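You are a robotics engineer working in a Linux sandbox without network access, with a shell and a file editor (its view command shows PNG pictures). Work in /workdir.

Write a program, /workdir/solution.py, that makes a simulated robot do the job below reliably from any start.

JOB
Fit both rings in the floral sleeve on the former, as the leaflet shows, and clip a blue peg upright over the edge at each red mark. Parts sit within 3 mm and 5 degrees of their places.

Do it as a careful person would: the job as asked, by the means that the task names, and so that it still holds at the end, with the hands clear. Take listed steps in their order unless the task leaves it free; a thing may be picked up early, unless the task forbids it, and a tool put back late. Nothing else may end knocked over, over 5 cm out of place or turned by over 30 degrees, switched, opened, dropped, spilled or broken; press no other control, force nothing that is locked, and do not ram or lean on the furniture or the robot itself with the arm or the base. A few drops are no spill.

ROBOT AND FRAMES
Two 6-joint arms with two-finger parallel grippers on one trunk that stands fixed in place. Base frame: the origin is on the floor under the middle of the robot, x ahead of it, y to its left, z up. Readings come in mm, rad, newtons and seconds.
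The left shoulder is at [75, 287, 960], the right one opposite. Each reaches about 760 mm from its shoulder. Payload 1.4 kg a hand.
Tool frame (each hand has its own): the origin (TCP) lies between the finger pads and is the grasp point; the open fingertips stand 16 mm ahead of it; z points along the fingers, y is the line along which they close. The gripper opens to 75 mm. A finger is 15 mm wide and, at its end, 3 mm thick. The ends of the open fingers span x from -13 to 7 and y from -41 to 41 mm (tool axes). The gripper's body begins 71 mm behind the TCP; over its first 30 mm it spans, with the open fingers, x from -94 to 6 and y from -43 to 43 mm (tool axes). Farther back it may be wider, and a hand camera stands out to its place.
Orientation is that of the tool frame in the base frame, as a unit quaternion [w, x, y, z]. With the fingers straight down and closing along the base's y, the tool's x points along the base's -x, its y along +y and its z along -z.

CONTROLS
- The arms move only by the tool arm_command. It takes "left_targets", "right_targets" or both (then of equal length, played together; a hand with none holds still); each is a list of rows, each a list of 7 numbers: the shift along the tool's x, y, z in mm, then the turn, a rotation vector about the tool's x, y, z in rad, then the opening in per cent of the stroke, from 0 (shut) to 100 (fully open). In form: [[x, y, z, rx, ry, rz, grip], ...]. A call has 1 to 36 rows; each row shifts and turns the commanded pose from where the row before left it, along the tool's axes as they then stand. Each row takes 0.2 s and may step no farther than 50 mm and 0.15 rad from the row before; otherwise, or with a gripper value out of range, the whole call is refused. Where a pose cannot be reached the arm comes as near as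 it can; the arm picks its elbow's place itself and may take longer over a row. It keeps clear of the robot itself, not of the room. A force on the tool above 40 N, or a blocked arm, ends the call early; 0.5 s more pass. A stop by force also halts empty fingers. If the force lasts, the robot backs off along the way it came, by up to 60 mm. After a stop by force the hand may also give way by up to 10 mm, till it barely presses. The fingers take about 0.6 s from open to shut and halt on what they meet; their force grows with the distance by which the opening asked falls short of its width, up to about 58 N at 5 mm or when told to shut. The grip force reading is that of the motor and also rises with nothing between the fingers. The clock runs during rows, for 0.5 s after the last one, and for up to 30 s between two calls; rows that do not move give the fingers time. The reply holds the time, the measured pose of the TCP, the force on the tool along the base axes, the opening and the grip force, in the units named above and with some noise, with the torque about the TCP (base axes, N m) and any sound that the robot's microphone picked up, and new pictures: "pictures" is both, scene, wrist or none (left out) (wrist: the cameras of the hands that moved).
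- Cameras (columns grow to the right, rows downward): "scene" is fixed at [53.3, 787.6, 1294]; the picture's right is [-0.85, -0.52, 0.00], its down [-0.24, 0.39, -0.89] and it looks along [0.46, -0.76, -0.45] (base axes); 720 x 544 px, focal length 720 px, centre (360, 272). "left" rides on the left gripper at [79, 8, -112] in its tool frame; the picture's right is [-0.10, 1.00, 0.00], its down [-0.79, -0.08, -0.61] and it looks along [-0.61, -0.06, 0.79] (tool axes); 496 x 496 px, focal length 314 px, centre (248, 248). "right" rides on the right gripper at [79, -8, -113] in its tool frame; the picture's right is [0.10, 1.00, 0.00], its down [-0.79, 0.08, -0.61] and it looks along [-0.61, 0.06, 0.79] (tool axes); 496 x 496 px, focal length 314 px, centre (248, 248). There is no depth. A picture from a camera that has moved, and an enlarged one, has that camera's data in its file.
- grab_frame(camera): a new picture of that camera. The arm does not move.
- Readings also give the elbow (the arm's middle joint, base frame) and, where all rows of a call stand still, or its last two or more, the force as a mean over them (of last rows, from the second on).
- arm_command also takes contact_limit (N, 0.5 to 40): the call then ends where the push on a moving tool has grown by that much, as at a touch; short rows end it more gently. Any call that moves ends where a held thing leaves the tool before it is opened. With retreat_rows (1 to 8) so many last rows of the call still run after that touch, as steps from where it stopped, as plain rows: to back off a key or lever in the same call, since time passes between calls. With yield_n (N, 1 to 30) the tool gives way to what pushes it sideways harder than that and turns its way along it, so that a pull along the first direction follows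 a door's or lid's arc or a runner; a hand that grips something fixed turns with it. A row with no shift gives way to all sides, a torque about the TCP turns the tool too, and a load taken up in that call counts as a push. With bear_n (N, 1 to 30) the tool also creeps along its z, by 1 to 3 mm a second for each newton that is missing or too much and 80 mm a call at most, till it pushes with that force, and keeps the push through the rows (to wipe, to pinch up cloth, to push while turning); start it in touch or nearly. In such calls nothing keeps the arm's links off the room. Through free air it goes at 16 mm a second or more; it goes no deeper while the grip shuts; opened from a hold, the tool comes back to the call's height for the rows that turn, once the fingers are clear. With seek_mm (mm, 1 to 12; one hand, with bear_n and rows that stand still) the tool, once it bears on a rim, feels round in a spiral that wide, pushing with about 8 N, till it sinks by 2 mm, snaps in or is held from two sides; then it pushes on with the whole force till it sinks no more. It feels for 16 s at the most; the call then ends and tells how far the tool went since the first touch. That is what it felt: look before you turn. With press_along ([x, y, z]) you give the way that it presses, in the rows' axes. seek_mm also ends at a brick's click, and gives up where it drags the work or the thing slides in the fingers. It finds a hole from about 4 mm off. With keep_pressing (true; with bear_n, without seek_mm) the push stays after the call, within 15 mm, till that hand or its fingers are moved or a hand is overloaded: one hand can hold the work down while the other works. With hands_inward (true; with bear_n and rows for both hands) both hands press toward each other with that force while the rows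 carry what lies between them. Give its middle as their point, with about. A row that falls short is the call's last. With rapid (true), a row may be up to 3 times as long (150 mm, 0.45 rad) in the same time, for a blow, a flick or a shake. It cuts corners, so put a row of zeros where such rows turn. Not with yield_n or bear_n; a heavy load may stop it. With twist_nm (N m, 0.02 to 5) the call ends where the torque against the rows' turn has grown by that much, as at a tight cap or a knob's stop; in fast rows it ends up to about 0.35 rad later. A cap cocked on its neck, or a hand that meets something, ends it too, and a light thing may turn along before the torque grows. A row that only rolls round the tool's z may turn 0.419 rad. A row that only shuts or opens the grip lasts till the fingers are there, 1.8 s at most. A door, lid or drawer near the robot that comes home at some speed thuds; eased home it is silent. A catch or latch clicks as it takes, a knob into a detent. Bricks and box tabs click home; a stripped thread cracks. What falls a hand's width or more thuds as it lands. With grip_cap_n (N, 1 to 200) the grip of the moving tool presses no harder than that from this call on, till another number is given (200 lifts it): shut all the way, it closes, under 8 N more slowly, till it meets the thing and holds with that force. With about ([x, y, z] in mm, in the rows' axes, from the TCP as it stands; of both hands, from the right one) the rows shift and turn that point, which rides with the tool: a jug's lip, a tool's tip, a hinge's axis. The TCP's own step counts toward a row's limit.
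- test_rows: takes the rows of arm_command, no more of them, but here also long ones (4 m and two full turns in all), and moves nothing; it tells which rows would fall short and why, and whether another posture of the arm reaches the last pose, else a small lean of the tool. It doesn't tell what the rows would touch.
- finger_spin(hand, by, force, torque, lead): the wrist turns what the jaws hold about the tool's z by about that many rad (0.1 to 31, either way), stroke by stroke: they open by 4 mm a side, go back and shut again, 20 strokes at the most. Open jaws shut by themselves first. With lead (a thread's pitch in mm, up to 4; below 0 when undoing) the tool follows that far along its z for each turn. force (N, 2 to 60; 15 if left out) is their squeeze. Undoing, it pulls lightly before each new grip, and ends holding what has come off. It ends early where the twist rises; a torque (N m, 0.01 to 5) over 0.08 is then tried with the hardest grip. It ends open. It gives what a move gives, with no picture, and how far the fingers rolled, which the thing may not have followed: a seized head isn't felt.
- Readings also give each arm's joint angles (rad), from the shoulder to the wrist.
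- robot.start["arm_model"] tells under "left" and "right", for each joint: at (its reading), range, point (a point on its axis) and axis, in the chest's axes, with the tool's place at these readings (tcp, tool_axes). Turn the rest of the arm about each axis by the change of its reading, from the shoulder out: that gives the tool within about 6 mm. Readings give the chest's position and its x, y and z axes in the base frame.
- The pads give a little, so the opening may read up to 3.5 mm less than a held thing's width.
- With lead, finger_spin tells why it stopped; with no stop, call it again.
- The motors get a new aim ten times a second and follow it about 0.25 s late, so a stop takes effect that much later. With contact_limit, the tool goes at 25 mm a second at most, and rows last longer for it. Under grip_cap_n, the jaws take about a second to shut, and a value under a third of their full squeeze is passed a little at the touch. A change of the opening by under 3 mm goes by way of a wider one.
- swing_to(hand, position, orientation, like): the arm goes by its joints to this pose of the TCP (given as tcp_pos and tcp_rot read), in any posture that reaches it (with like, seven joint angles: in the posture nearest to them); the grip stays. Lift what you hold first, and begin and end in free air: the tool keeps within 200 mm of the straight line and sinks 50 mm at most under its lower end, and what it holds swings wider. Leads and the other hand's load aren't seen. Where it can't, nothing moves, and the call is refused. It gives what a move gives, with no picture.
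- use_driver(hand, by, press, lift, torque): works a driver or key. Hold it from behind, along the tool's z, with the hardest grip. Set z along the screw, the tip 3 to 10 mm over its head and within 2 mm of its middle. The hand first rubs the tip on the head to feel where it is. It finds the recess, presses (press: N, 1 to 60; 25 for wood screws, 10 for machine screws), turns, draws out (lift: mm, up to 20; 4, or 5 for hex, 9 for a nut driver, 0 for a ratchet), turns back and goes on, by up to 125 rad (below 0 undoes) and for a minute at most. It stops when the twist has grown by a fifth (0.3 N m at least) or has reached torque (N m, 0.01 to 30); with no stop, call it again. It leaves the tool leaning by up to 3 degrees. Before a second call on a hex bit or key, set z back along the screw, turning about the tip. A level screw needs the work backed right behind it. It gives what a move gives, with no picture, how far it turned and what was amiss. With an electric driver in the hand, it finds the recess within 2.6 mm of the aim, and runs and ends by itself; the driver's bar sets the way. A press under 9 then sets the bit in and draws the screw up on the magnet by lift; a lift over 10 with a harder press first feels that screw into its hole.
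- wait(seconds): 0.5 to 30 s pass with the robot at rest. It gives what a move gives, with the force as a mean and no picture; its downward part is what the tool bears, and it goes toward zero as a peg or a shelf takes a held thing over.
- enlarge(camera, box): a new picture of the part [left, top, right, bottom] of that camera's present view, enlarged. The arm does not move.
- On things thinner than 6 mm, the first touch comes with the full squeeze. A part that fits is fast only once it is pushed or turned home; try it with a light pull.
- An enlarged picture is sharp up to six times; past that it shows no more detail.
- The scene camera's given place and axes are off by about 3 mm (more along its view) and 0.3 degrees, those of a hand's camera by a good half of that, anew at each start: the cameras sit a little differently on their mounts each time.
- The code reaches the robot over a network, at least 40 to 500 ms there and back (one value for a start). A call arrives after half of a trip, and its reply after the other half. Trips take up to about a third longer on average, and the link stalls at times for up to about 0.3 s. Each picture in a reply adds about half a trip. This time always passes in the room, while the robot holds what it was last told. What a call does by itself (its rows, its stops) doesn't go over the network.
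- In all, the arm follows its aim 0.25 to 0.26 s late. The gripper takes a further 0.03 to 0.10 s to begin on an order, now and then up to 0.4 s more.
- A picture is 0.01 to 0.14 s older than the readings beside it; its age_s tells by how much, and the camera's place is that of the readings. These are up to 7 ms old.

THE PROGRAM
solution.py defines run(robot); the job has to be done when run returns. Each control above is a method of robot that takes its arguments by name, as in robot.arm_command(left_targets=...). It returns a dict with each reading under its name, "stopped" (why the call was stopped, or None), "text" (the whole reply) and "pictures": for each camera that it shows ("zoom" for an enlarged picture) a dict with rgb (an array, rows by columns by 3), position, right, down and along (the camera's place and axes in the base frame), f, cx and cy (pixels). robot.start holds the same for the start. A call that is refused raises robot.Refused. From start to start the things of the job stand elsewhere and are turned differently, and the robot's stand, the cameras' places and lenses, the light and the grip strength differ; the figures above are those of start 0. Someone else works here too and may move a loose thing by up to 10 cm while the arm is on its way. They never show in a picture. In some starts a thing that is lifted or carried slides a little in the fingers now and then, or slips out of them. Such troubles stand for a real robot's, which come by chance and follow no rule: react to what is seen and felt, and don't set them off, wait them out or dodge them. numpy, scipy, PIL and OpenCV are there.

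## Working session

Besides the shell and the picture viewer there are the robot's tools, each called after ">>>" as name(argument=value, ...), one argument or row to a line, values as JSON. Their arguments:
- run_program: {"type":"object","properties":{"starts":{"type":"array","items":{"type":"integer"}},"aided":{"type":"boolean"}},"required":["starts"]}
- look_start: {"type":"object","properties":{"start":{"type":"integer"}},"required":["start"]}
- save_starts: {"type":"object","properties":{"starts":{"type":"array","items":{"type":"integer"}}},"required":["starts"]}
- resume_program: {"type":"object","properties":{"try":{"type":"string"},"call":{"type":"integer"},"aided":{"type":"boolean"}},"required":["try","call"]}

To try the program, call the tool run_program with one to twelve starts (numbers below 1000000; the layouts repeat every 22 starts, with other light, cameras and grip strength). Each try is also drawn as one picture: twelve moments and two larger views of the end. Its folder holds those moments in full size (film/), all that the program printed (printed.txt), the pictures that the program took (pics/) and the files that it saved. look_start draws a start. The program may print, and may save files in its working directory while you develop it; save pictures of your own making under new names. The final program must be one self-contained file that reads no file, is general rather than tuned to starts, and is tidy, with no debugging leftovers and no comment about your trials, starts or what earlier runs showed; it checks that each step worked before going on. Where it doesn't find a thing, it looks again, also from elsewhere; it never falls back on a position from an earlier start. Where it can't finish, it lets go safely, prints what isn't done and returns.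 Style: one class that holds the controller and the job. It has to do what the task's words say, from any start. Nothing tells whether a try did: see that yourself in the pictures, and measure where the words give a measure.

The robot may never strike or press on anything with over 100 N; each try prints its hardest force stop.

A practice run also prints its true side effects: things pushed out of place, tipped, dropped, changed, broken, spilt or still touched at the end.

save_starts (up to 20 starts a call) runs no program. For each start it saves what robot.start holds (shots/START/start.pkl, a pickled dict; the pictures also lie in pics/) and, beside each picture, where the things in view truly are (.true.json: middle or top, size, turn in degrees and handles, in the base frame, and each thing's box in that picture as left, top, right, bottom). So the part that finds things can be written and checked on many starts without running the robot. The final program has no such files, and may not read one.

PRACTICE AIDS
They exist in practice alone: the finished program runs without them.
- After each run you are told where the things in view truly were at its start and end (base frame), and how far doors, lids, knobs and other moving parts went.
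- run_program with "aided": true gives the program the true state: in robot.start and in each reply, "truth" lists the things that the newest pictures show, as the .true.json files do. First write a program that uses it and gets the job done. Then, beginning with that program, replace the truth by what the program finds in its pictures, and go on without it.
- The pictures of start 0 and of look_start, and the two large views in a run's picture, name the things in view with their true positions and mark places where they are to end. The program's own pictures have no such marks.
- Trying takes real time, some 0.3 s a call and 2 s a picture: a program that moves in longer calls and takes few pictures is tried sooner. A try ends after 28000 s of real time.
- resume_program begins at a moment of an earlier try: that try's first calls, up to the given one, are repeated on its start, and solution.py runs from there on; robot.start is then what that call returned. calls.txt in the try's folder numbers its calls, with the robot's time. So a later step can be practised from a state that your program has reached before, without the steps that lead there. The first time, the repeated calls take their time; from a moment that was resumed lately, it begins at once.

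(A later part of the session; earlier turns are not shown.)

```bash
cd /workdir && wc -l *.py && cat vis.py
```

```text
    66 arm.py
    35 base.py
    10 build.py
   350 core.py
    16 dbg.py
    46 dev.py
    23 em.py
    40 exp1.py
    24 exp2.py
    24 exp3.py
    31 exp4.py
    17 fing.py
    15 fing2.py
    19 fing3.py
    36 fing4.py
    67 geo.py
    10 j.py
   291 job.py
    40 kin.py
   111 kit.py
    20 leaf.py
    20 lib.py
     4 m1.py
    10 mont.py
    10 montf.py
    30 pegm.py
    28 reach.py
    17 reach2.py
  1349 solution.py
    13 summ.py
    19 sv.py
   474 vis.py
  3265 total
from types import SimpleNamespace as Rec

import cv2
import numpy as np
from scipy.linalg import block_diag
from scipy.spatial import ConvexHull
from scipy.spatial.transform import Rotation

DEG = np.pi / 180
X, Y, Z = np.eye(3)


# ---------------------------------------------------------------- poses (4 x 4 matrices)

def unit(v):
    return v / np.maximum(np.linalg.norm(v, axis=-1, keepdims=True), 1e-9)


def turn(vector):
    """Rotation matrix of a rotation vector."""
    x, y, z = vector
    angle = np.sqrt(x * x + y * y + z * z)
    if angle < 1e-9:
        return np.eye(3)
    k = np.array([[0, -z, y], [z, 0, -x], [-y, x, 0]]) / angle
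    return np.eye(3) + np.sin(angle) * k + (1 - np.cos(angle)) * k @ k


def rotvec(matrix):
    return Rotation.from_matrix(matrix).as_rotvec()


def pose(position=(0, 0, 0), axes=None, yaw=0.0):
    out = np.eye(4)
    out[:3, :3] = turn(Z * yaw) if axes is None else axes
    out[:3, 3] = position
    return out


def inv(p):
    return pose(-p[:3, :3].T @ p[:3, 3], p[:3, :3].T)


def apply(p, points):
    return np.asarray(points, float) @ p[:3, :3].T + p[:3, 3]


def nudge(p, step):
    """The pose shifted by step[:3] and turned by step[3:] about its origin, in the outer axes."""
    return pose(p[:3, 3] + step[:3], turn(step[3:]) @ p[:3, :3])


def offset(a, b):
    """The step that nudges pose b onto pose a."""
    return np.r_[a[:3, 3] - b[:3, 3], rotvec(a[:3, :3] @ b[:3, :3].T)]


def about(point, vector):
    """The motion that turns by a rotation vector about a point."""
    return pose(point) @ pose(axes=turn(vector)) @ pose(-np.asarray(point))


def raised(p, height):
    return pose(Z * height) @ p


def lean_of(p):
    return np.arccos(np.clip(p[2, 2], -1, 1))


def spoke(angle):
    return np.stack([np.cos(angle), np.sin(angle), np.zeros_like(angle)], -1)


def yaw_of(p):
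    return bearing(p[:, 0])


def bearing(v):
    return np.arctan2(v[1], v[0])


def wrap(angle, period=2 * np.pi):
    return (angle + period / 2) % period - period / 2


def spread(shift, turn_deg):
    """Sizes of a step's six parts: mm for the shift, degrees for the turn."""
    return np.r_[np.broadcast_to(shift, 3), np.broadcast_to(turn_deg, 3) * DEG]


def doubt(shift, turn_deg):
    """Covariance of a pose with these standard deviations."""
    return np.diag(spread(shift, turn_deg) ** 2)


def carry(lever):
    """Turns a step about one point into the same step about the point that lies that far from it."""
    out = np.eye(6)
    out[:3, 3:] = np.cross(lever, np.eye(3))
    return out


# ---------------------------------------------------------------- solids and their edges

ANY, WHITE, BLUE, RED, DARK = range(5)


def hull(corners, tint=ANY, pitch=4.0, drawn=True, creases=True):
    """A convex solid, with points along its edges."""
    corners = np.asarray(corners, float)
    shape = ConvexHull(corners)
    normals = shape.equations[:, :3]
    rows = []
    for a, simplex in enumerate(shape.simplices if drawn else []):
        for k, b in enumerate(shape.neighbors[a]):
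            if a < b and normals[a] @ normals[b] < 0.9999:
                p, q = corners[np.delete(simplex, k)]
                length = np.linalg.norm(q - p)
                count = int(round(length / pitch)) if length > 4 else int(length > 2.4)
                rows += [np.r_[p + (q - p) * (i + 0.5) / count, (q - p) / length, normals[a], normals[b]]
                         for i in range(count)]
    return Rec(kind='hull', planes=np.unique(shape.equations.round(6), axis=0), tint=tint,
               edges=np.reshape(rows, (-1, 12)), creases=creases, bounds=corners)


def block(centre, size, place=None, **options):
    corners = np.array([[x, y, z] for x in (-.5, .5) for y in (-.5, .5) for z in (-.5, .5)]) * size + centre
    return hull(corners if place is None else apply(place, corners), **options)


def drum(low, high, radius, top_radius=None, hollow=False, tint=ANY, pitch=4.0):
    """An upright cylinder, cone or thin tube."""
    return Rec(kind='drum', low=low, high=high, radius=radius, top_radius=top_radius or radius,
               hollow=hollow, tint=tint, pitch=pitch,
               bounds=np.array([[*(radius * way[:2]), z] for way in (X, Y, -X, -Y) for z in (low, high)]))


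def wire(points, tangents, tint=WHITE):
    return Rec(kind='wire', points=points, tangents=tangents, tint=tint, bounds=points)


def paint(points, tangents, tint=RED):
    """Ends of painted bands on a wire; the tangents point out of the paint."""
    return Rec(kind='paint', points=points, tangents=tangents, tint=tint, bounds=points)


def contour(start, end, outward, tint, pitch=1.5):
    """A straight piece of outline that is always seen from the same side."""
    start, end = np.asarray(start, float), np.asarray(end, float)
    share = np.linspace(0.1, 0.9, int(np.linalg.norm(end - start) / pitch) + 1)[:, None]
    return Rec(kind='contour', tint=tint, bounds=np.array([start, end]),
               edges=np.c_[start + share * (end - start), 0 * share + unit(end - start), 0 * share + outward])


def outline(solid, eye):
    """Rows of point, tangent and outward direction (zero on a crease) of the edges that face the eye."""
    if solid.kind == 'contour':
        return solid.edges
    if solid.kind == 'hull':
        e = solid.edges
        sight = unit(eye - e[:, :3])
        a, b = (sight * e[:, 6:9]).sum(1), (sight * e[:, 9:]).sum(1)
        rim = np.minimum(a, b) < 0.05
        out = np.cross(e[:, 3:6], sight)
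        out *= (np.sign((out * (e[:, 6:9] + e[:, 9:])).sum(1)) * rim)[:, None]
        sharp = ((e[:, 6:9] * e[:, 9:]).sum(1) < 0.8) & solid.creases
        return np.c_[e[:, :6], out][(np.maximum(a, b) > 0.05) & (rim | sharp)]
    if solid.kind in ('wire', 'paint'):
        p, t = solid.points, solid.tangents
        sight = unit(eye - p)
        across = unit(np.cross(t, sight))
        if solid.kind == 'paint':
            return np.c_[p, across, t][np.abs((t * sight).sum(1)) < 0.85]
        return np.r_[np.c_[p + WIRE * across, t, across], np.c_[p - WIRE * across, t, -across]]
    angles = np.linspace(0, 2 * np.pi, int(2 * np.pi * solid.radius / solid.pitch), endpoint=False)
    out, along = spoke(angles), spoke(angles + np.pi / 2)
    rows = [np.c_[out * r + Z * z, along, 0 * out] for r, z in
            ((solid.radius, solid.low), (solid.top_radius, solid.high))]
    if solid.radius == solid.top_radius and np.hypot(*eye[:2]) > solid.radius:
        heights = np.arange(solid.low + 2, solid.high - 1, solid.pitch)[:, None]
        for side in (-1, 1):
            d = spoke(np.arctan2(eye[1], eye[0]) + side * np.arccos(solid.radius / np.hypot(*eye[:2])))
            rows.append(np.c_[d * solid.radius + heights * Z, 0 * heights + Z, 0 * heights + d])
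    return np.concatenate(rows)


def blocks(solid, eye, points):
    """Which of the points the solid hides from the eye."""
    ray = points - eye
    end = 1 - 0.8 / np.linalg.norm(ray, axis=1)
    if solid.kind == 'hull':
        height = solid.planes[:, :3] @ eye + solid.planes[:, 3] + 0.15
        rate = ray @ solid.planes[:, :3].T
        cut = -height / np.where(np.abs(rate) < 1e-9, 1e-9, rate)
        enter = np.where(rate <= -1e-9, cut, 0).max(1).clip(0)
        return enter < np.minimum(np.where(rate > -1e-9, cut, 1).min(1), end)
    if solid.kind != 'drum':
        return np.zeros(len(points), bool)
    radius = min(solid.radius, solid.top_radius) - 0.3
    a, b = (ray[:, :2] ** 2).sum(1) + 1e-9, ray[:, :2] @ eye[:2]
    square = b * b - a * (eye[:2] @ eye[:2] - radius ** 2)
    cuts = (np.sqrt(square.clip(0))[:, None] * [-1, 1] - b[:, None]) / a[:, None]
    if solid.hollow:
        z = eye[2] + cuts * ray[:, 2:]
        hit = (z > solid.low + 0.3) & (z < solid.high - 0.3) & (cuts > 0) & (cuts < end[:, None] - 0.01)
        return (square > 0) & hit.any(1)
    ends = np.sort((np.array([solid.low + 0.2, solid.high - 0.2]) - eye[2]) / (ray[:, 2:] + 1e-9), axis=1)
    enter, leave = np.maximum(cuts[:, 0], ends[:, 0]).clip(0), np.minimum(cuts[:, 1], ends[:, 1])
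    return (square > 0) & (enter < np.minimum(leave, end))


WIRE = 1.5


# ---------------------------------------------------------------- pictures

def make_view(picture):
    """A picture with its camera's pose and the channels in which edges are sought."""
    axes = Rotation.from_matrix(np.column_stack([picture[k] for k in ('right', 'down', 'along')])).as_matrix()
    rgb = np.asarray(picture['rgb'])
    r, g, b = np.log(cv2.GaussianBlur(rgb.astype(np.float32), (0, 0), 0.7) + 20).transpose(2, 0, 1)
    channels = np.dstack([(r + g + b) / 3, 3 * (r - g), 1.5 * (g - b)])
    return Rec(rgb=rgb, channels=channels, pose=pose(picture['position'], axes), f=float(picture['f']),
               centre=np.array([picture['cx'], picture['cy']], float) - 0.5, size=np.array(rgb.shape[1::-1]), maps={})


# Each tint's signal, as a mix of the channels: it is higher inside the thing than beside it.
SIGNAL = np.array([[0, 0, 0], [0.8, -0.15, -0.4], [0, -0.25, -0.5], [0, 0.3, 0], [-0.6, 0, 0]])


def blue_patches(view):
    """The pixels of the blue patches in a picture, largest first."""
    blue = (view.channels[..., 1] / 3 + view.channels[..., 2] / 1.5 < -0.4) & (view.channels[..., 2] < -0.15)
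    labels = cv2.connectedComponents(cv2.dilate(blue.astype(np.uint8), np.ones((25, 25))))[1] * blue
    sizes = np.bincount(labels[blue])
    return [np.argwhere(labels == k)[:, ::-1] for k in np.argsort(-sizes)[:4] if sizes[k] > 60]


def cast(view, camera, pixels, height):
    """Where the pixels' rays reach that height."""
    rays = np.c_[(pixels - view.centre) / view.f, np.ones(len(pixels))] @ camera[:3, :3].T
    return camera[:3, 3] + rays * (height - camera[2, 3]) / np.minimum(rays[:, 2:], -1e-3)


def project(view, camera, points):
    local = apply(inv(camera), points)
    return view.centre + view.f * local[..., :2] / local[..., 2:].clip(1e-3)


def thing(solids, place, unsure=0.0, slack=0.0):
    """A rigid set of solids with its pose, that pose's covariance and what is added to it between two looks."""
    points = np.concatenate([s.bounds for s in solids])
    middle = (points.min(0) + points.max(0)) / 2
    return Rec(solids=solids, pose=place, doubt=np.zeros((6, 6)) + unsure, slack=slack, middle=middle,
               radius=np.linalg.norm(points - middle, axis=1).max() + 2, seen=0, share=0.0)


def moved(item, place, unsure=None):
    return Rec(**{**vars(item), 'pose': place, 'doubt': item.doubt if unsure is None else unsure})


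def reframed(item, frame):
    """The thing, given in that frame, in the frame's outer axes."""
    both = block_diag(frame[:3, :3], frame[:3, :3])
    return moved(item, frame @ item.pose, both @ item.doubt @ both.T)


def gap(item, points):
    """The least distance from the points to the thing, roughly; below zero inside it."""
    local = apply(inv(item.pose), points)
    least = np.linalg.norm(local - item.middle, axis=1).min() - item.radius
    if least > 40:
        return least
    gaps = []
    for s in item.solids:
        if s.kind == 'hull':
            gaps.append((local @ s.planes[:, :3].T + s.planes[:, 3]).max(1).min())
        elif s.kind == 'drum':
            out = np.hypot(local[:, 0], local[:, 1]) - s.radius
            gaps.append(np.max([np.abs(out) if s.hollow else out, s.low - local[:, 2], local[:, 2] - s.high], 0).min())
        elif s.kind == 'wire':
            gaps.append(np.linalg.norm(local[:, None] - s.points, axis=2).min() - WIRE)
    return min(gaps)


def in_view(view, camera, item, margin=0.0):
    local = apply(inv(camera) @ item.pose, item.middle)
    low, high = -view.centre / view.f, (view.size - view.centre) / view.f
    outside = np.r_[(low * local[2] - local[:2]) / np.hypot(1, low), (local[:2] - high * local[2]) / np.hypot(1, high)]
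    return outside.max() < item.radius + margin


def visible_edges(view, camera, things, screens):
    """The things' edge points in sight: place, pixel, normal in the picture, tint and owner."""
    eye = camera[:3, 3]
    rows = [np.zeros((0, 11))]
    for index, item in enumerate(things):
        local_eye, axes = apply(inv(item.pose), eye), item.pose[:3, :3].T
        for solid in item.solids:
            e = outline(solid, local_eye)
            rows.append(np.c_[apply(item.pose, e[:, :3]), e[:, 3:6] @ axes, e[:, 6:] @ axes,
                              np.tile([solid.tint, index], (len(e), 1))])
    e = np.concatenate(rows)
    pixel = project(view, camera, e[:, :3])
    e = e[((pixel > 3) & (pixel < view.size - 4)).all(1) & ((e[:, :3] - eye) @ camera[:3, 2] > 25)]
    for item in list(screens) + list(things):
        back = inv(item.pose)
        local_eye, local = apply(back, eye), apply(back, e[:, :3])
        near = np.flatnonzero(np.linalg.norm(np.cross(unit(local - local_eye), item.middle - local_eye), axis=1)
                              < item.radius)
        if len(near):
            e = np.delete(e, near[np.any([blocks(s, local_eye, local[near]) for s in item.solids], 0)], 0)
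    pixel = project(view, camera, e[:, :3])
    along = unit(project(view, camera, e[:, :3] + 0.1 * e[:, 3:6]) - pixel)
    normal = along[:, ::-1] * [1, -1]
    side = np.sign(((project(view, camera, e[:, :3] + 0.1 * e[:, 6:9]) - pixel) * normal).sum(1))
    normal *= np.where(side < 0, -1, 1)[:, None]
    return Rec(point=e[:, :3], pixel=pixel, normal=normal, tint=(e[:, 9] * (side != 0)).astype(int),
               owner=e[:, 10].astype(int))


def pixel_rates(view, camera, edges, things):
    """How the pixels move with a step of the camera (first six columns) and of each thing."""
    local = apply(inv(camera), edges.point)
    by_point = np.zeros((len(local), 2, 3))
    by_point[:, 0, 0] = by_point[:, 1, 1] = 1
    by_point[:, :, 2] = -local[:, :2] / local[:, 2:]
    by_point = by_point @ camera[:3, :3].T * (view.f / local[:, 2])[:, None, None]

    def rates(origin):
        return np.concatenate([by_point, np.cross((edges.point - origin)[:, None], by_point)], 2)

    return np.concatenate([-rates(camera[:3, 3])] + [rates(item.pose[:3, 3]) * (edges.owner == i)[:, None, None]
                                                     for i, item in enumerate(things)], 2)


def edge_strength(slope, tint):
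    """Strength of an edge from the channels' slope along the outward normal."""
    signed = -(slope * SIGNAL[tint]).sum(-1)
    return np.where(tint == ANY, np.sqrt((slope ** 2).sum(-1)), signed.clip(0))


def edge_candidates(view, edges, reach, count=4):
    """The strongest edges along each normal: their distances in pixels, and their weights."""
    steps = np.arange(-reach - 1, reach + 1.01, 0.5)
    along = edges.normal[:, ::-1] * [1, -1]
    profile = 0
    for side in (-1.2, 0, 1.2):
        grid = (edges.pixel + side * along)[:, None] + steps[:, None] * edges.normal[:, None]
        profile = profile + cv2.remap(view.channels, grid.astype(np.float32), None, cv2.INTER_LINEAR,
                                      borderMode=cv2.BORDER_REPLICATE) / 3
    strength = edge_strength(profile[:, 2:] - profile[:, :-2], edges.tint[:, None])
    before, here, after = strength[:, :-2], strength[:, 1:-1], strength[:, 2:]
    peaks = np.where((here > before) & (here >= after) & (here > 0.012), here, 0)
    where = steps[2:-2] + 0.25 * (after - before) / np.maximum(2 * here - before - after, 1e-6)
    best = np.argsort(-peaks, axis=1)[:, :count]
    peaks = np.take_along_axis(peaks, best, 1)
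    return np.take_along_axis(where, best, 1).clip(-reach, reach), peaks / (peaks + 0.06)


def response_map(view, shrink, tint):
    """For each of 16 normal directions, a coarse map of how strong an edge of that tint lies nearby."""
    if (shrink, tint) not in view.maps:
        channels = cv2.resize(view.channels, None, fx=2 / shrink, fy=2 / shrink, interpolation=cv2.INTER_AREA)
        du, dv = (cv2.Sobel(channels, cv2.CV_32F, *order) / 8 for order in ((1, 0), (0, 1)))
        if tint == ANY:
            uu, uv, vv = (du * du).sum(2), (du * dv).sum(2), (dv * dv).sum(2)
            strength, angle = np.sqrt(uu + vv), np.arctan2(2 * uv, uu - vv) / 2
        else:
            u, v = -du @ SIGNAL[tint].astype(np.float32), -dv @ SIGNAL[tint].astype(np.float32)
            strength, angle = np.hypot(u, v), np.arctan2(v, u)
        strength = strength ** 2 / (strength ** 2 + (0.03 if tint == ANY else 0.06) ** 2)
        maps = []
        for k in range(16):
            match = np.cos(angle - np.float32(k * np.pi / 8))
            match = np.square(np.square(np.square(match if tint == ANY else match.clip(0))))
            near = cv2.dilate(strength * match, np.ones((3, 3)))
            near = cv2.resize(near - 0.7 * cv2.blur(near, (15, 15)), None, fx=0.5, fy=0.5, interpolation=cv2.INTER_AREA)
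            maps.append(np.pad(cv2.GaussianBlur(near, (0, 0), 0.7), 1))
        view.maps[shrink, tint] = np.array(maps)
    return view.maps[shrink, tint]


def coarse_steps(view, edges, rates, keep=4):
    """Searches a grid of steps (in standard deviations) for those that lay the edges on the picture's."""
    chosen = np.linspace(0, len(rates) - 1, min(len(rates), 300)).astype(int)
    flat = rates[chosen].reshape(-1, rates.shape[2])
    _, sizes, ways = np.linalg.svd(flat / np.sqrt(len(chosen)), full_matrices=False)
    sizes, ways = sizes[:6].clip(1e-6), ways[:6]
    bins = np.round(np.arctan2(edges.normal[chosen, 1], edges.normal[chosen, 0]) / (np.pi / 8)).astype(int) % 16
    tints, which = np.unique(edges.tint[chosen], return_inverse=True)
    steps, span = np.zeros((1, ways.shape[1])), 2.6 * sizes
    for shrink in (8, 4, 2):
        pitch = 0.9 * shrink
        if shrink > 2 and np.prod(2 * np.round(span / (pitch / 2)) + 1) * len(steps) < 6000:
            continue
        maps = np.array([response_map(view, shrink, tint) for tint in tints])
        counts = np.round(span / pitch)
        while np.prod(2 * counts + 1) * len(steps) > 30000:
            counts[np.flatnonzero(counts)[-1]] -= 1
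        grid = np.stack(np.meshgrid(*[np.arange(-n, n + 1) for n in counts]), -1).reshape(-1, len(counts))
        steps = (steps[:, None] + grid * pitch / sizes @ ways).reshape(-1, steps.shape[1])
        scores = []
        for part in np.array_split(steps, len(steps) // 2000 + 1):
            at = (edges.pixel[chosen] + (part @ flat.T).reshape(len(part), -1, 2) + 0.5) / shrink + 1
            u, v = at[..., 0].astype(int).clip(0, maps.shape[3] - 1), at[..., 1].astype(int).clip(0, maps.shape[2] - 1)
            scores.append(maps[which, bins, v, u].mean(1) - 0.003 * (part ** 2).sum(1))
        scores = np.concatenate(scores)
        best = []
        for _ in range(keep if shrink == 2 else 4 * keep):
            best.append(steps[scores.argmax()])
            scores[np.linalg.norm((steps - best[-1]) @ ways.T * sizes, axis=1) < 1.5 * pitch] = -9
        steps, span = np.array(best), np.minimum(2.6 * sizes, 0.6 * pitch)
    return np.unique(steps, axis=0)


def fit(view, camera, things, screens=()):
    """Lays the things' edges on the picture, moving the camera and the things as far as their doubts allow.

    Screens only hide; those in camera.screens ride with the camera. Returns the camera and the things as
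    found, each thing with the number of its edge points in sight and the share of them that lies on an edge.
    """
    present = [i for i, item in enumerate(things) if in_view(view, camera.pose, item, 30)]
    bodies = [camera] + [things[i] for i in present]
    roots = [vectors * np.sqrt(values.clip(0)) for values, vectors in (np.linalg.eigh(b.doubt) for b in bodies)]
    scale = block_diag(*[root[:, np.abs(root).max(0) > 1e-5] for root in roots])

    def placed(step):
        return [moved(b, nudge(b.pose, m)) for b, m in zip(bodies, (scale @ step).reshape(-1, 6))]

    def linearise(step):
        eye, *items = placed(step)
        hiding = [moved(s, eye.pose @ s.pose) for s in camera.screens] + list(screens)
        edges = visible_edges(view, eye.pose, items, hiding)
        return edges, pixel_rates(view, eye.pose, edges, items) @ scale

    def refine(step, reaches):
        out = Rec(step=step, score=-1.0, system=np.eye(len(step)), edges=None)
        for reach in reaches:
            edges, rates = linearise(step)
            if len(rates) < 8:
                break
            rates = np.einsum('ni,nij->nj', edges.normal, rates)
            where, weight = edge_candidates(view, edges, reach)
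            change = np.zeros_like(step)
            for width in np.geomspace(reach / 2, max(reach / 6, 0.55), 8):
                miss = where - (rates @ change)[:, None]
                belief = weight * np.exp(-0.5 * (miss / width) ** 2)
                belief /= belief.sum(1, keepdims=True) + 0.12
                system = rates.T @ (rates * belief.sum(1)[:, None]) / (2 * width) ** 2 + np.eye(len(step))
                change = np.linalg.solve(system, rates.T @ (belief * where).sum(1) / (2 * width) ** 2 - step)
            step = step + change
            edges.hit = (weight * (np.abs(where - (rates @ change)[:, None]) < 1.3)).max(1) > 0.2
            out = Rec(step=step, score=(belief.sum() - 0.25 * step @ step) / len(belief), system=system, edges=edges)
        return out

    starts = [np.zeros(scale.shape[1])]
    first, first_rates = linearise(starts[0])
    if len(first_rates) >= 8 and np.percentile(np.sqrt((first_rates ** 2).sum((1, 2))), 90) > 3:
        starts += list(coarse_steps(view, first, first_rates))
    best = refine(max((refine(step, (6.0, 3.0)) for step in starts), key=lambda r: r.score).step, (3.0, 2.0))
    doubts = scale @ np.linalg.inv(best.system) @ scale.T
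    found = placed(best.step)
    result = [moved(item, item.pose) for item in things]
    for item in result:
        item.seen, item.share = 0, 0.0
    for k, body in enumerate(found):
        body.doubt = doubts[6 * k:6 * k + 6, 6 * k:6 * k + 6]
        if k:
            hits = [] if best.edges is None else best.edges.hit[best.edges.owner == k - 1]
            body.seen, body.share = len(hits), np.sum(hits) / max(len(hits), 1)
            result[present[k - 1]] = body
    return Rec(camera=found[0], things=result, score=best.score, edges=best.edges)
```

```bash
cd /workdir && cat arm.py kit.py
```

```text
from vis import *

JOINTS = [0, 1, 3, 4, 5, 6]


def tool_axes(heading, tilt, roll=0.0):
    """Fingers leaning by tilt from straight down toward heading, closing level when roll is zero."""
    return turn(Z * heading) @ turn(Y * (np.pi - tilt)) @ turn(Z * roll)


def make_chain(start, hand):
    model = start['arm_model'][hand]
    chest = pose(start['chest position'], Rotation.from_matrix(np.array(start['chest axes']).T).as_matrix())
    tool = pose(model['tcp'], Rotation.from_matrix(np.array(model['tool_axes']).T).as_matrix())
    chain = Rec(at=np.array(model['at'])[JOINTS], limits=np.array(model['range'])[JOINTS], tool=chest @ tool,
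                points=apply(chest, np.array(model['point'])[JOINTS]),
                axes=unit(np.array(model['axis'])[JOINTS]) @ chest[:3, :3].T)
    return chain


def forward(chain, q):
    """The tool's pose and its Jacobian at these joint angles."""
    moved, points, axes = np.eye(4), [], []
    for point, axis, angle in zip(chain.points, chain.axes, q - chain.at):
        points.append(moved[:3, :3] @ point + moved[:3, 3])
        axes.append(moved[:3, :3] @ axis)
        spin = turn(axis * angle)
        moved = moved @ pose(point - spin @ point, spin)
    tool = moved @ chain.tool
    return tool, np.r_[np.cross(axes, tool[:3, 3] - np.array(points)).T, np.transpose(axes)]


def arm_shape(chain, tool, lengths=None):
    """Joint angles, up to each joint's sign and zero, that put the tool there, and the reach to spare."""
    wrist = apply(tool, chain.wrist)
    heading = np.arctan2(*(wrist - chain.points[0])[1::-1])
    out, side = spoke(heading), spoke(heading + np.pi / 2)
    z = tool[:3, 2]
    pitch, swing = np.arctan2(z[2], z @ out), np.arcsin(np.clip(z @ side, -1, 1))
    hinge = np.cos(pitch) * Z - np.sin(pitch) * out
    roll = np.arctan2(tool[:3, 1] @ hinge, -tool[:3, 0] @ hinge)
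    upper, fore, link, shoulder = chain.lengths
    x = (wrist - chain.points[0]) @ out - shoulder - link * np.cos(pitch)
    y = wrist[2] - chain.points[1][2] - link * np.sin(pitch)
    span = np.hypot(x, y)
    rise = np.arctan2(y, x) + np.arccos(np.clip((upper ** 2 + span ** 2 - fore ** 2) / (2 * upper * span), -1, 1))
    fall = np.arctan2(y - upper * np.sin(rise), x - upper * np.cos(rise))
    return np.array([heading, rise, fall - rise, wrap(pitch - fall), swing, roll]), upper + fore - span


def calibrate_chain(chain):
    p, a = chain.points, chain.axes
    wrist = p[4] + a[4] * ((p[5] - p[4]) @ a[4])
    chain.wrist = apply(inv(chain.tool), wrist)
    chain.lengths = [np.linalg.norm(v) for v in (p[2] - p[1], p[3] - p[2], wrist - p[3], (p[1] - p[0])[:2])]
    shape = arm_shape(chain, chain.tool)[0]
    chain.signs = np.sign(arm_shape(chain, forward(chain, chain.at + 0.02)[0])[0] - shape)
    chain.zero = chain.at - chain.signs * shape
    return chain


def inverse(chain, tool):
    """Joint angles for the pose, the reach to spare (mm) and the least room to a joint limit (rad)."""
    shape, spare = arm_shape(chain, tool)
    q = chain.zero + chain.signs * shape
    return q, spare, np.minimum(q - chain.limits[:, 0], chain.limits[:, 1] - q).min()
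from arm import *
from itertools import product

# ---------------------------------------------------------------- the kit
# The board's frame lies on its top face, in the middle of the former's nest. Lengths are in mm.

RING = 71.5                      # radius of both rings, to the middle of the wire
SLEEVE, SLEEVE_HEIGHT = 75.0, 110.0
LEDGE, STEP_TOP, POST_TOP = 20.0, 30.0, 135.0
RIM = LEDGE + SLEEVE_HEIGHT
HUB, HUB_TOP = 20.0, 12.5
MARKS = (20 + 40 * np.arange(9)) * DEG
PLAIN_REST, SPOKED_REST = np.array([-105, 345, 15.5]), np.array([-5, -240, 15.5])
PEG_SLOTS = [np.array([-175.2, -136.0 - 31 * k, 57.0]) for k in range(9)]
PEG_JAW, PEG_HANDLE = 40.0, 33.0               # from the pivot to either end
PEG_ON_RAIL, PEG_OPEN = 9.7 * DEG, 14.5 * DEG  # angles between its halves
SEAT = 128.5                                   # height of the spoked ring's wire in the notches
CORNER = np.array([6.5, 0, 16.0])              # the lowest point of leaning fingers, in the tool's frame


def board_solids():
    solids = [block([-55, 0, -6], [320, 860, 12], pitch=10), block([-177.3, -260, 16], [4.2, 300, 32], pitch=8)]
    solids += [block([94, 0, 3], [10, 39.6, 6], pose(yaw=k * np.pi / 2)) for k in range(4)]
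    for side in (-1, 1):
        solids += [block([x, y + 35 * side, 6.8], [159.6, 7.8, 13.6], pitch=6) for x, y, _ in (PLAIN_REST, SPOKED_REST)]
        solids.append(block([-177.8, -260 + 154 * side, 20], [19.6, 7.6, 40], pitch=3))
    return solids


def former_solids(posts=True):
    solids = [drum(0, LEDGE, 88), drum(LEDGE, STEP_TOP, 69, 66)]
    for k in range(3 * posts):
        place = pose(yaw=k * 120 * DEG)
        solids.append(block([42, 0, 76.5], [9.7, 17.7, 93], place))
        for side in (-1, 1):
            horn = [(0, 123), (0, 126.5), (7.8, POST_TOP), (8.85, POST_TOP), (8.85, 123)]
            solids.append(hull(apply(place, [[x, side * y, z] for y, z in horn for x in (37.15, 46.85)]), pitch=3))
    return solids


def ring_solids(spoked):
    """A ring about the middle of its wire; the spoked one has a hub and red marks."""
    angles = np.arange(0, 360, 2.5) * DEG
    if not spoked:
        return [wire(RING * spoke(angles), spoke(angles + np.pi / 2))]
    angles = angles[np.abs(wrap(angles - MARKS[0], 40 * DEG)) > 5.5 * DEG]
    solids = [wire(RING * spoke(angles), spoke(angles + np.pi / 2)), drum(-1.5, HUB_TOP, HUB, pitch=3)]
    for side in (-1, 1):
        solids.append(paint(RING * spoke(MARKS + side * 4.3 * DEG), side * spoke(MARKS + np.pi / 2)))
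    radii = np.arange(23, 69, 3.0)[:, None]
    solids += [wire(radii * way, 0 * radii + way) for way in spoke(np.arange(3) * 120 * DEG)]
    return solids


def sleeve_solids():
    """The sleeve about the middle of its lower edge."""
    return [drum(0, SLEEVE_HEIGHT, SLEEVE - 0.2, hollow=True, pitch=3)]


def peg_solids(gape, pitch=3.0):
    """A peg about its pivot: z up along the line between its halves, x across them."""
    half = [(0, -PEG_JAW), (3.5, -PEG_JAW), (6.2, 7 - PEG_JAW), (6.2, PEG_HANDLE), (4.0, PEG_HANDLE), (0, 0)]
    corners = np.array([[x, y, z] for x, z in half for y in (-4.5, 4.5)]) @ turn(Y * -gape / 2).T
    return [hull(corners * [side, 1, 1], BLUE, pitch, creases=False) for side in (-1, 1)]


def racked_peg(slot):
    return pose(PEG_SLOTS[slot], turn(Y * PEG_ON_RAIL / 2))


def hand_solids(width):
    """What a hand hides from a camera, in the tool's frame."""
    solids = [block([-42, 0, -82], [106, 130, 62], drawn=False), block([-44, 0, -200], [70, 70, 180], drawn=False)]
    tip = [(4.5, -1, 16.5), (-9, -1, 16.5), (4.5, 5.5, 16.5), (-9, 5.5, 16.5)]
    neck = [(6.5, -1, -10), (-31, -1, -10), (6.5, 8.5, -10), (-31, 8.5, -10)]
    root = [(13, -1, -58), (-66, -1, -58), (13, 23, -58), (-66, 23, -58)]
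    for side in (-1, 1):
        for part in (tip + neck, neck + root):
            solids.append(hull([[x, side * (width / 2 + y), z] for x, y, z in part], drawn=False))
    return solids


def finger_contours(width):
    """The fingers' outline as their own camera sees it, in the tool's frame."""
    pieces = [((-9.8, 0.6, 13.4), (-22.8, 0.85, -1.6), -Y), ((-22.8, 0.85, -1.6), (-45, 1.65, -31.8), -Y),
              ((3.2, 5.1, 13.4), (5.2, 7.1, -7.6), Y), ((6.2, 7.7, -13.6), (10.2, 17, -46.6), Y),
              ((3.2, -0.2, 14.9), (-8.8, 0.4, 14.9), Z - Y)]
    return [contour((a + Y * width / 2) * mirror, (b + Y * width / 2) * mirror, out * mirror, DARK)
            for a, b, out in pieces for mirror in ([1, 1, 1], [1, -1, 1])]


def hand_points(width):
    """Points on the fingers, the gripper's body, the wrist and the camera, in the tool's frame."""
    ribs = [((6.5, 0, 16), (6.5, 0, -10)), ((6.5, 4, 16), (6.5, 8, -10)), ((6.5, 8, -10), (12, 22, -58)),
            ((6.5, 0, -10), (12, 0, -58)), ((-10, 4, 16), (-66, 22, -58))]
    fingers = np.concatenate([np.linspace(a, b, 7) for a, b in ribs]) + Y * width / 2
    body = list(product((-94, -60, -27, 6), (-43, -15, 15, 43), (-71, -101)))
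    wrist = [(-44, 0, z) + 38 * spoke(k * np.pi / 4) for k in range(8) for z in (-135, -170, -205)]
    return np.r_[fingers, fingers * [1, -1, 1], body, wrist]


def pinch(point, heading, tilt):
    """The tool's pose with the fingers' lowest corner at the point."""
    return pose(point, tool_axes(heading, tilt)) @ pose(-CORNER)


def rim_pinch(radius, height, depth, heading, side, tilt):
    """A pinch across a round edge, that deep; side 1 has the edge's middle on the right, -1 on the left."""
    ahead = depth * (1 / np.tan(max(84 * DEG - tilt, 0.2)) - 1 / np.tan(max(tilt, 0.5))) / 2
    point = radius * spoke(heading + side * np.pi / 2) + ahead * spoke(heading) + Z * (height - depth)
    return pinch(point, heading, tilt)
```

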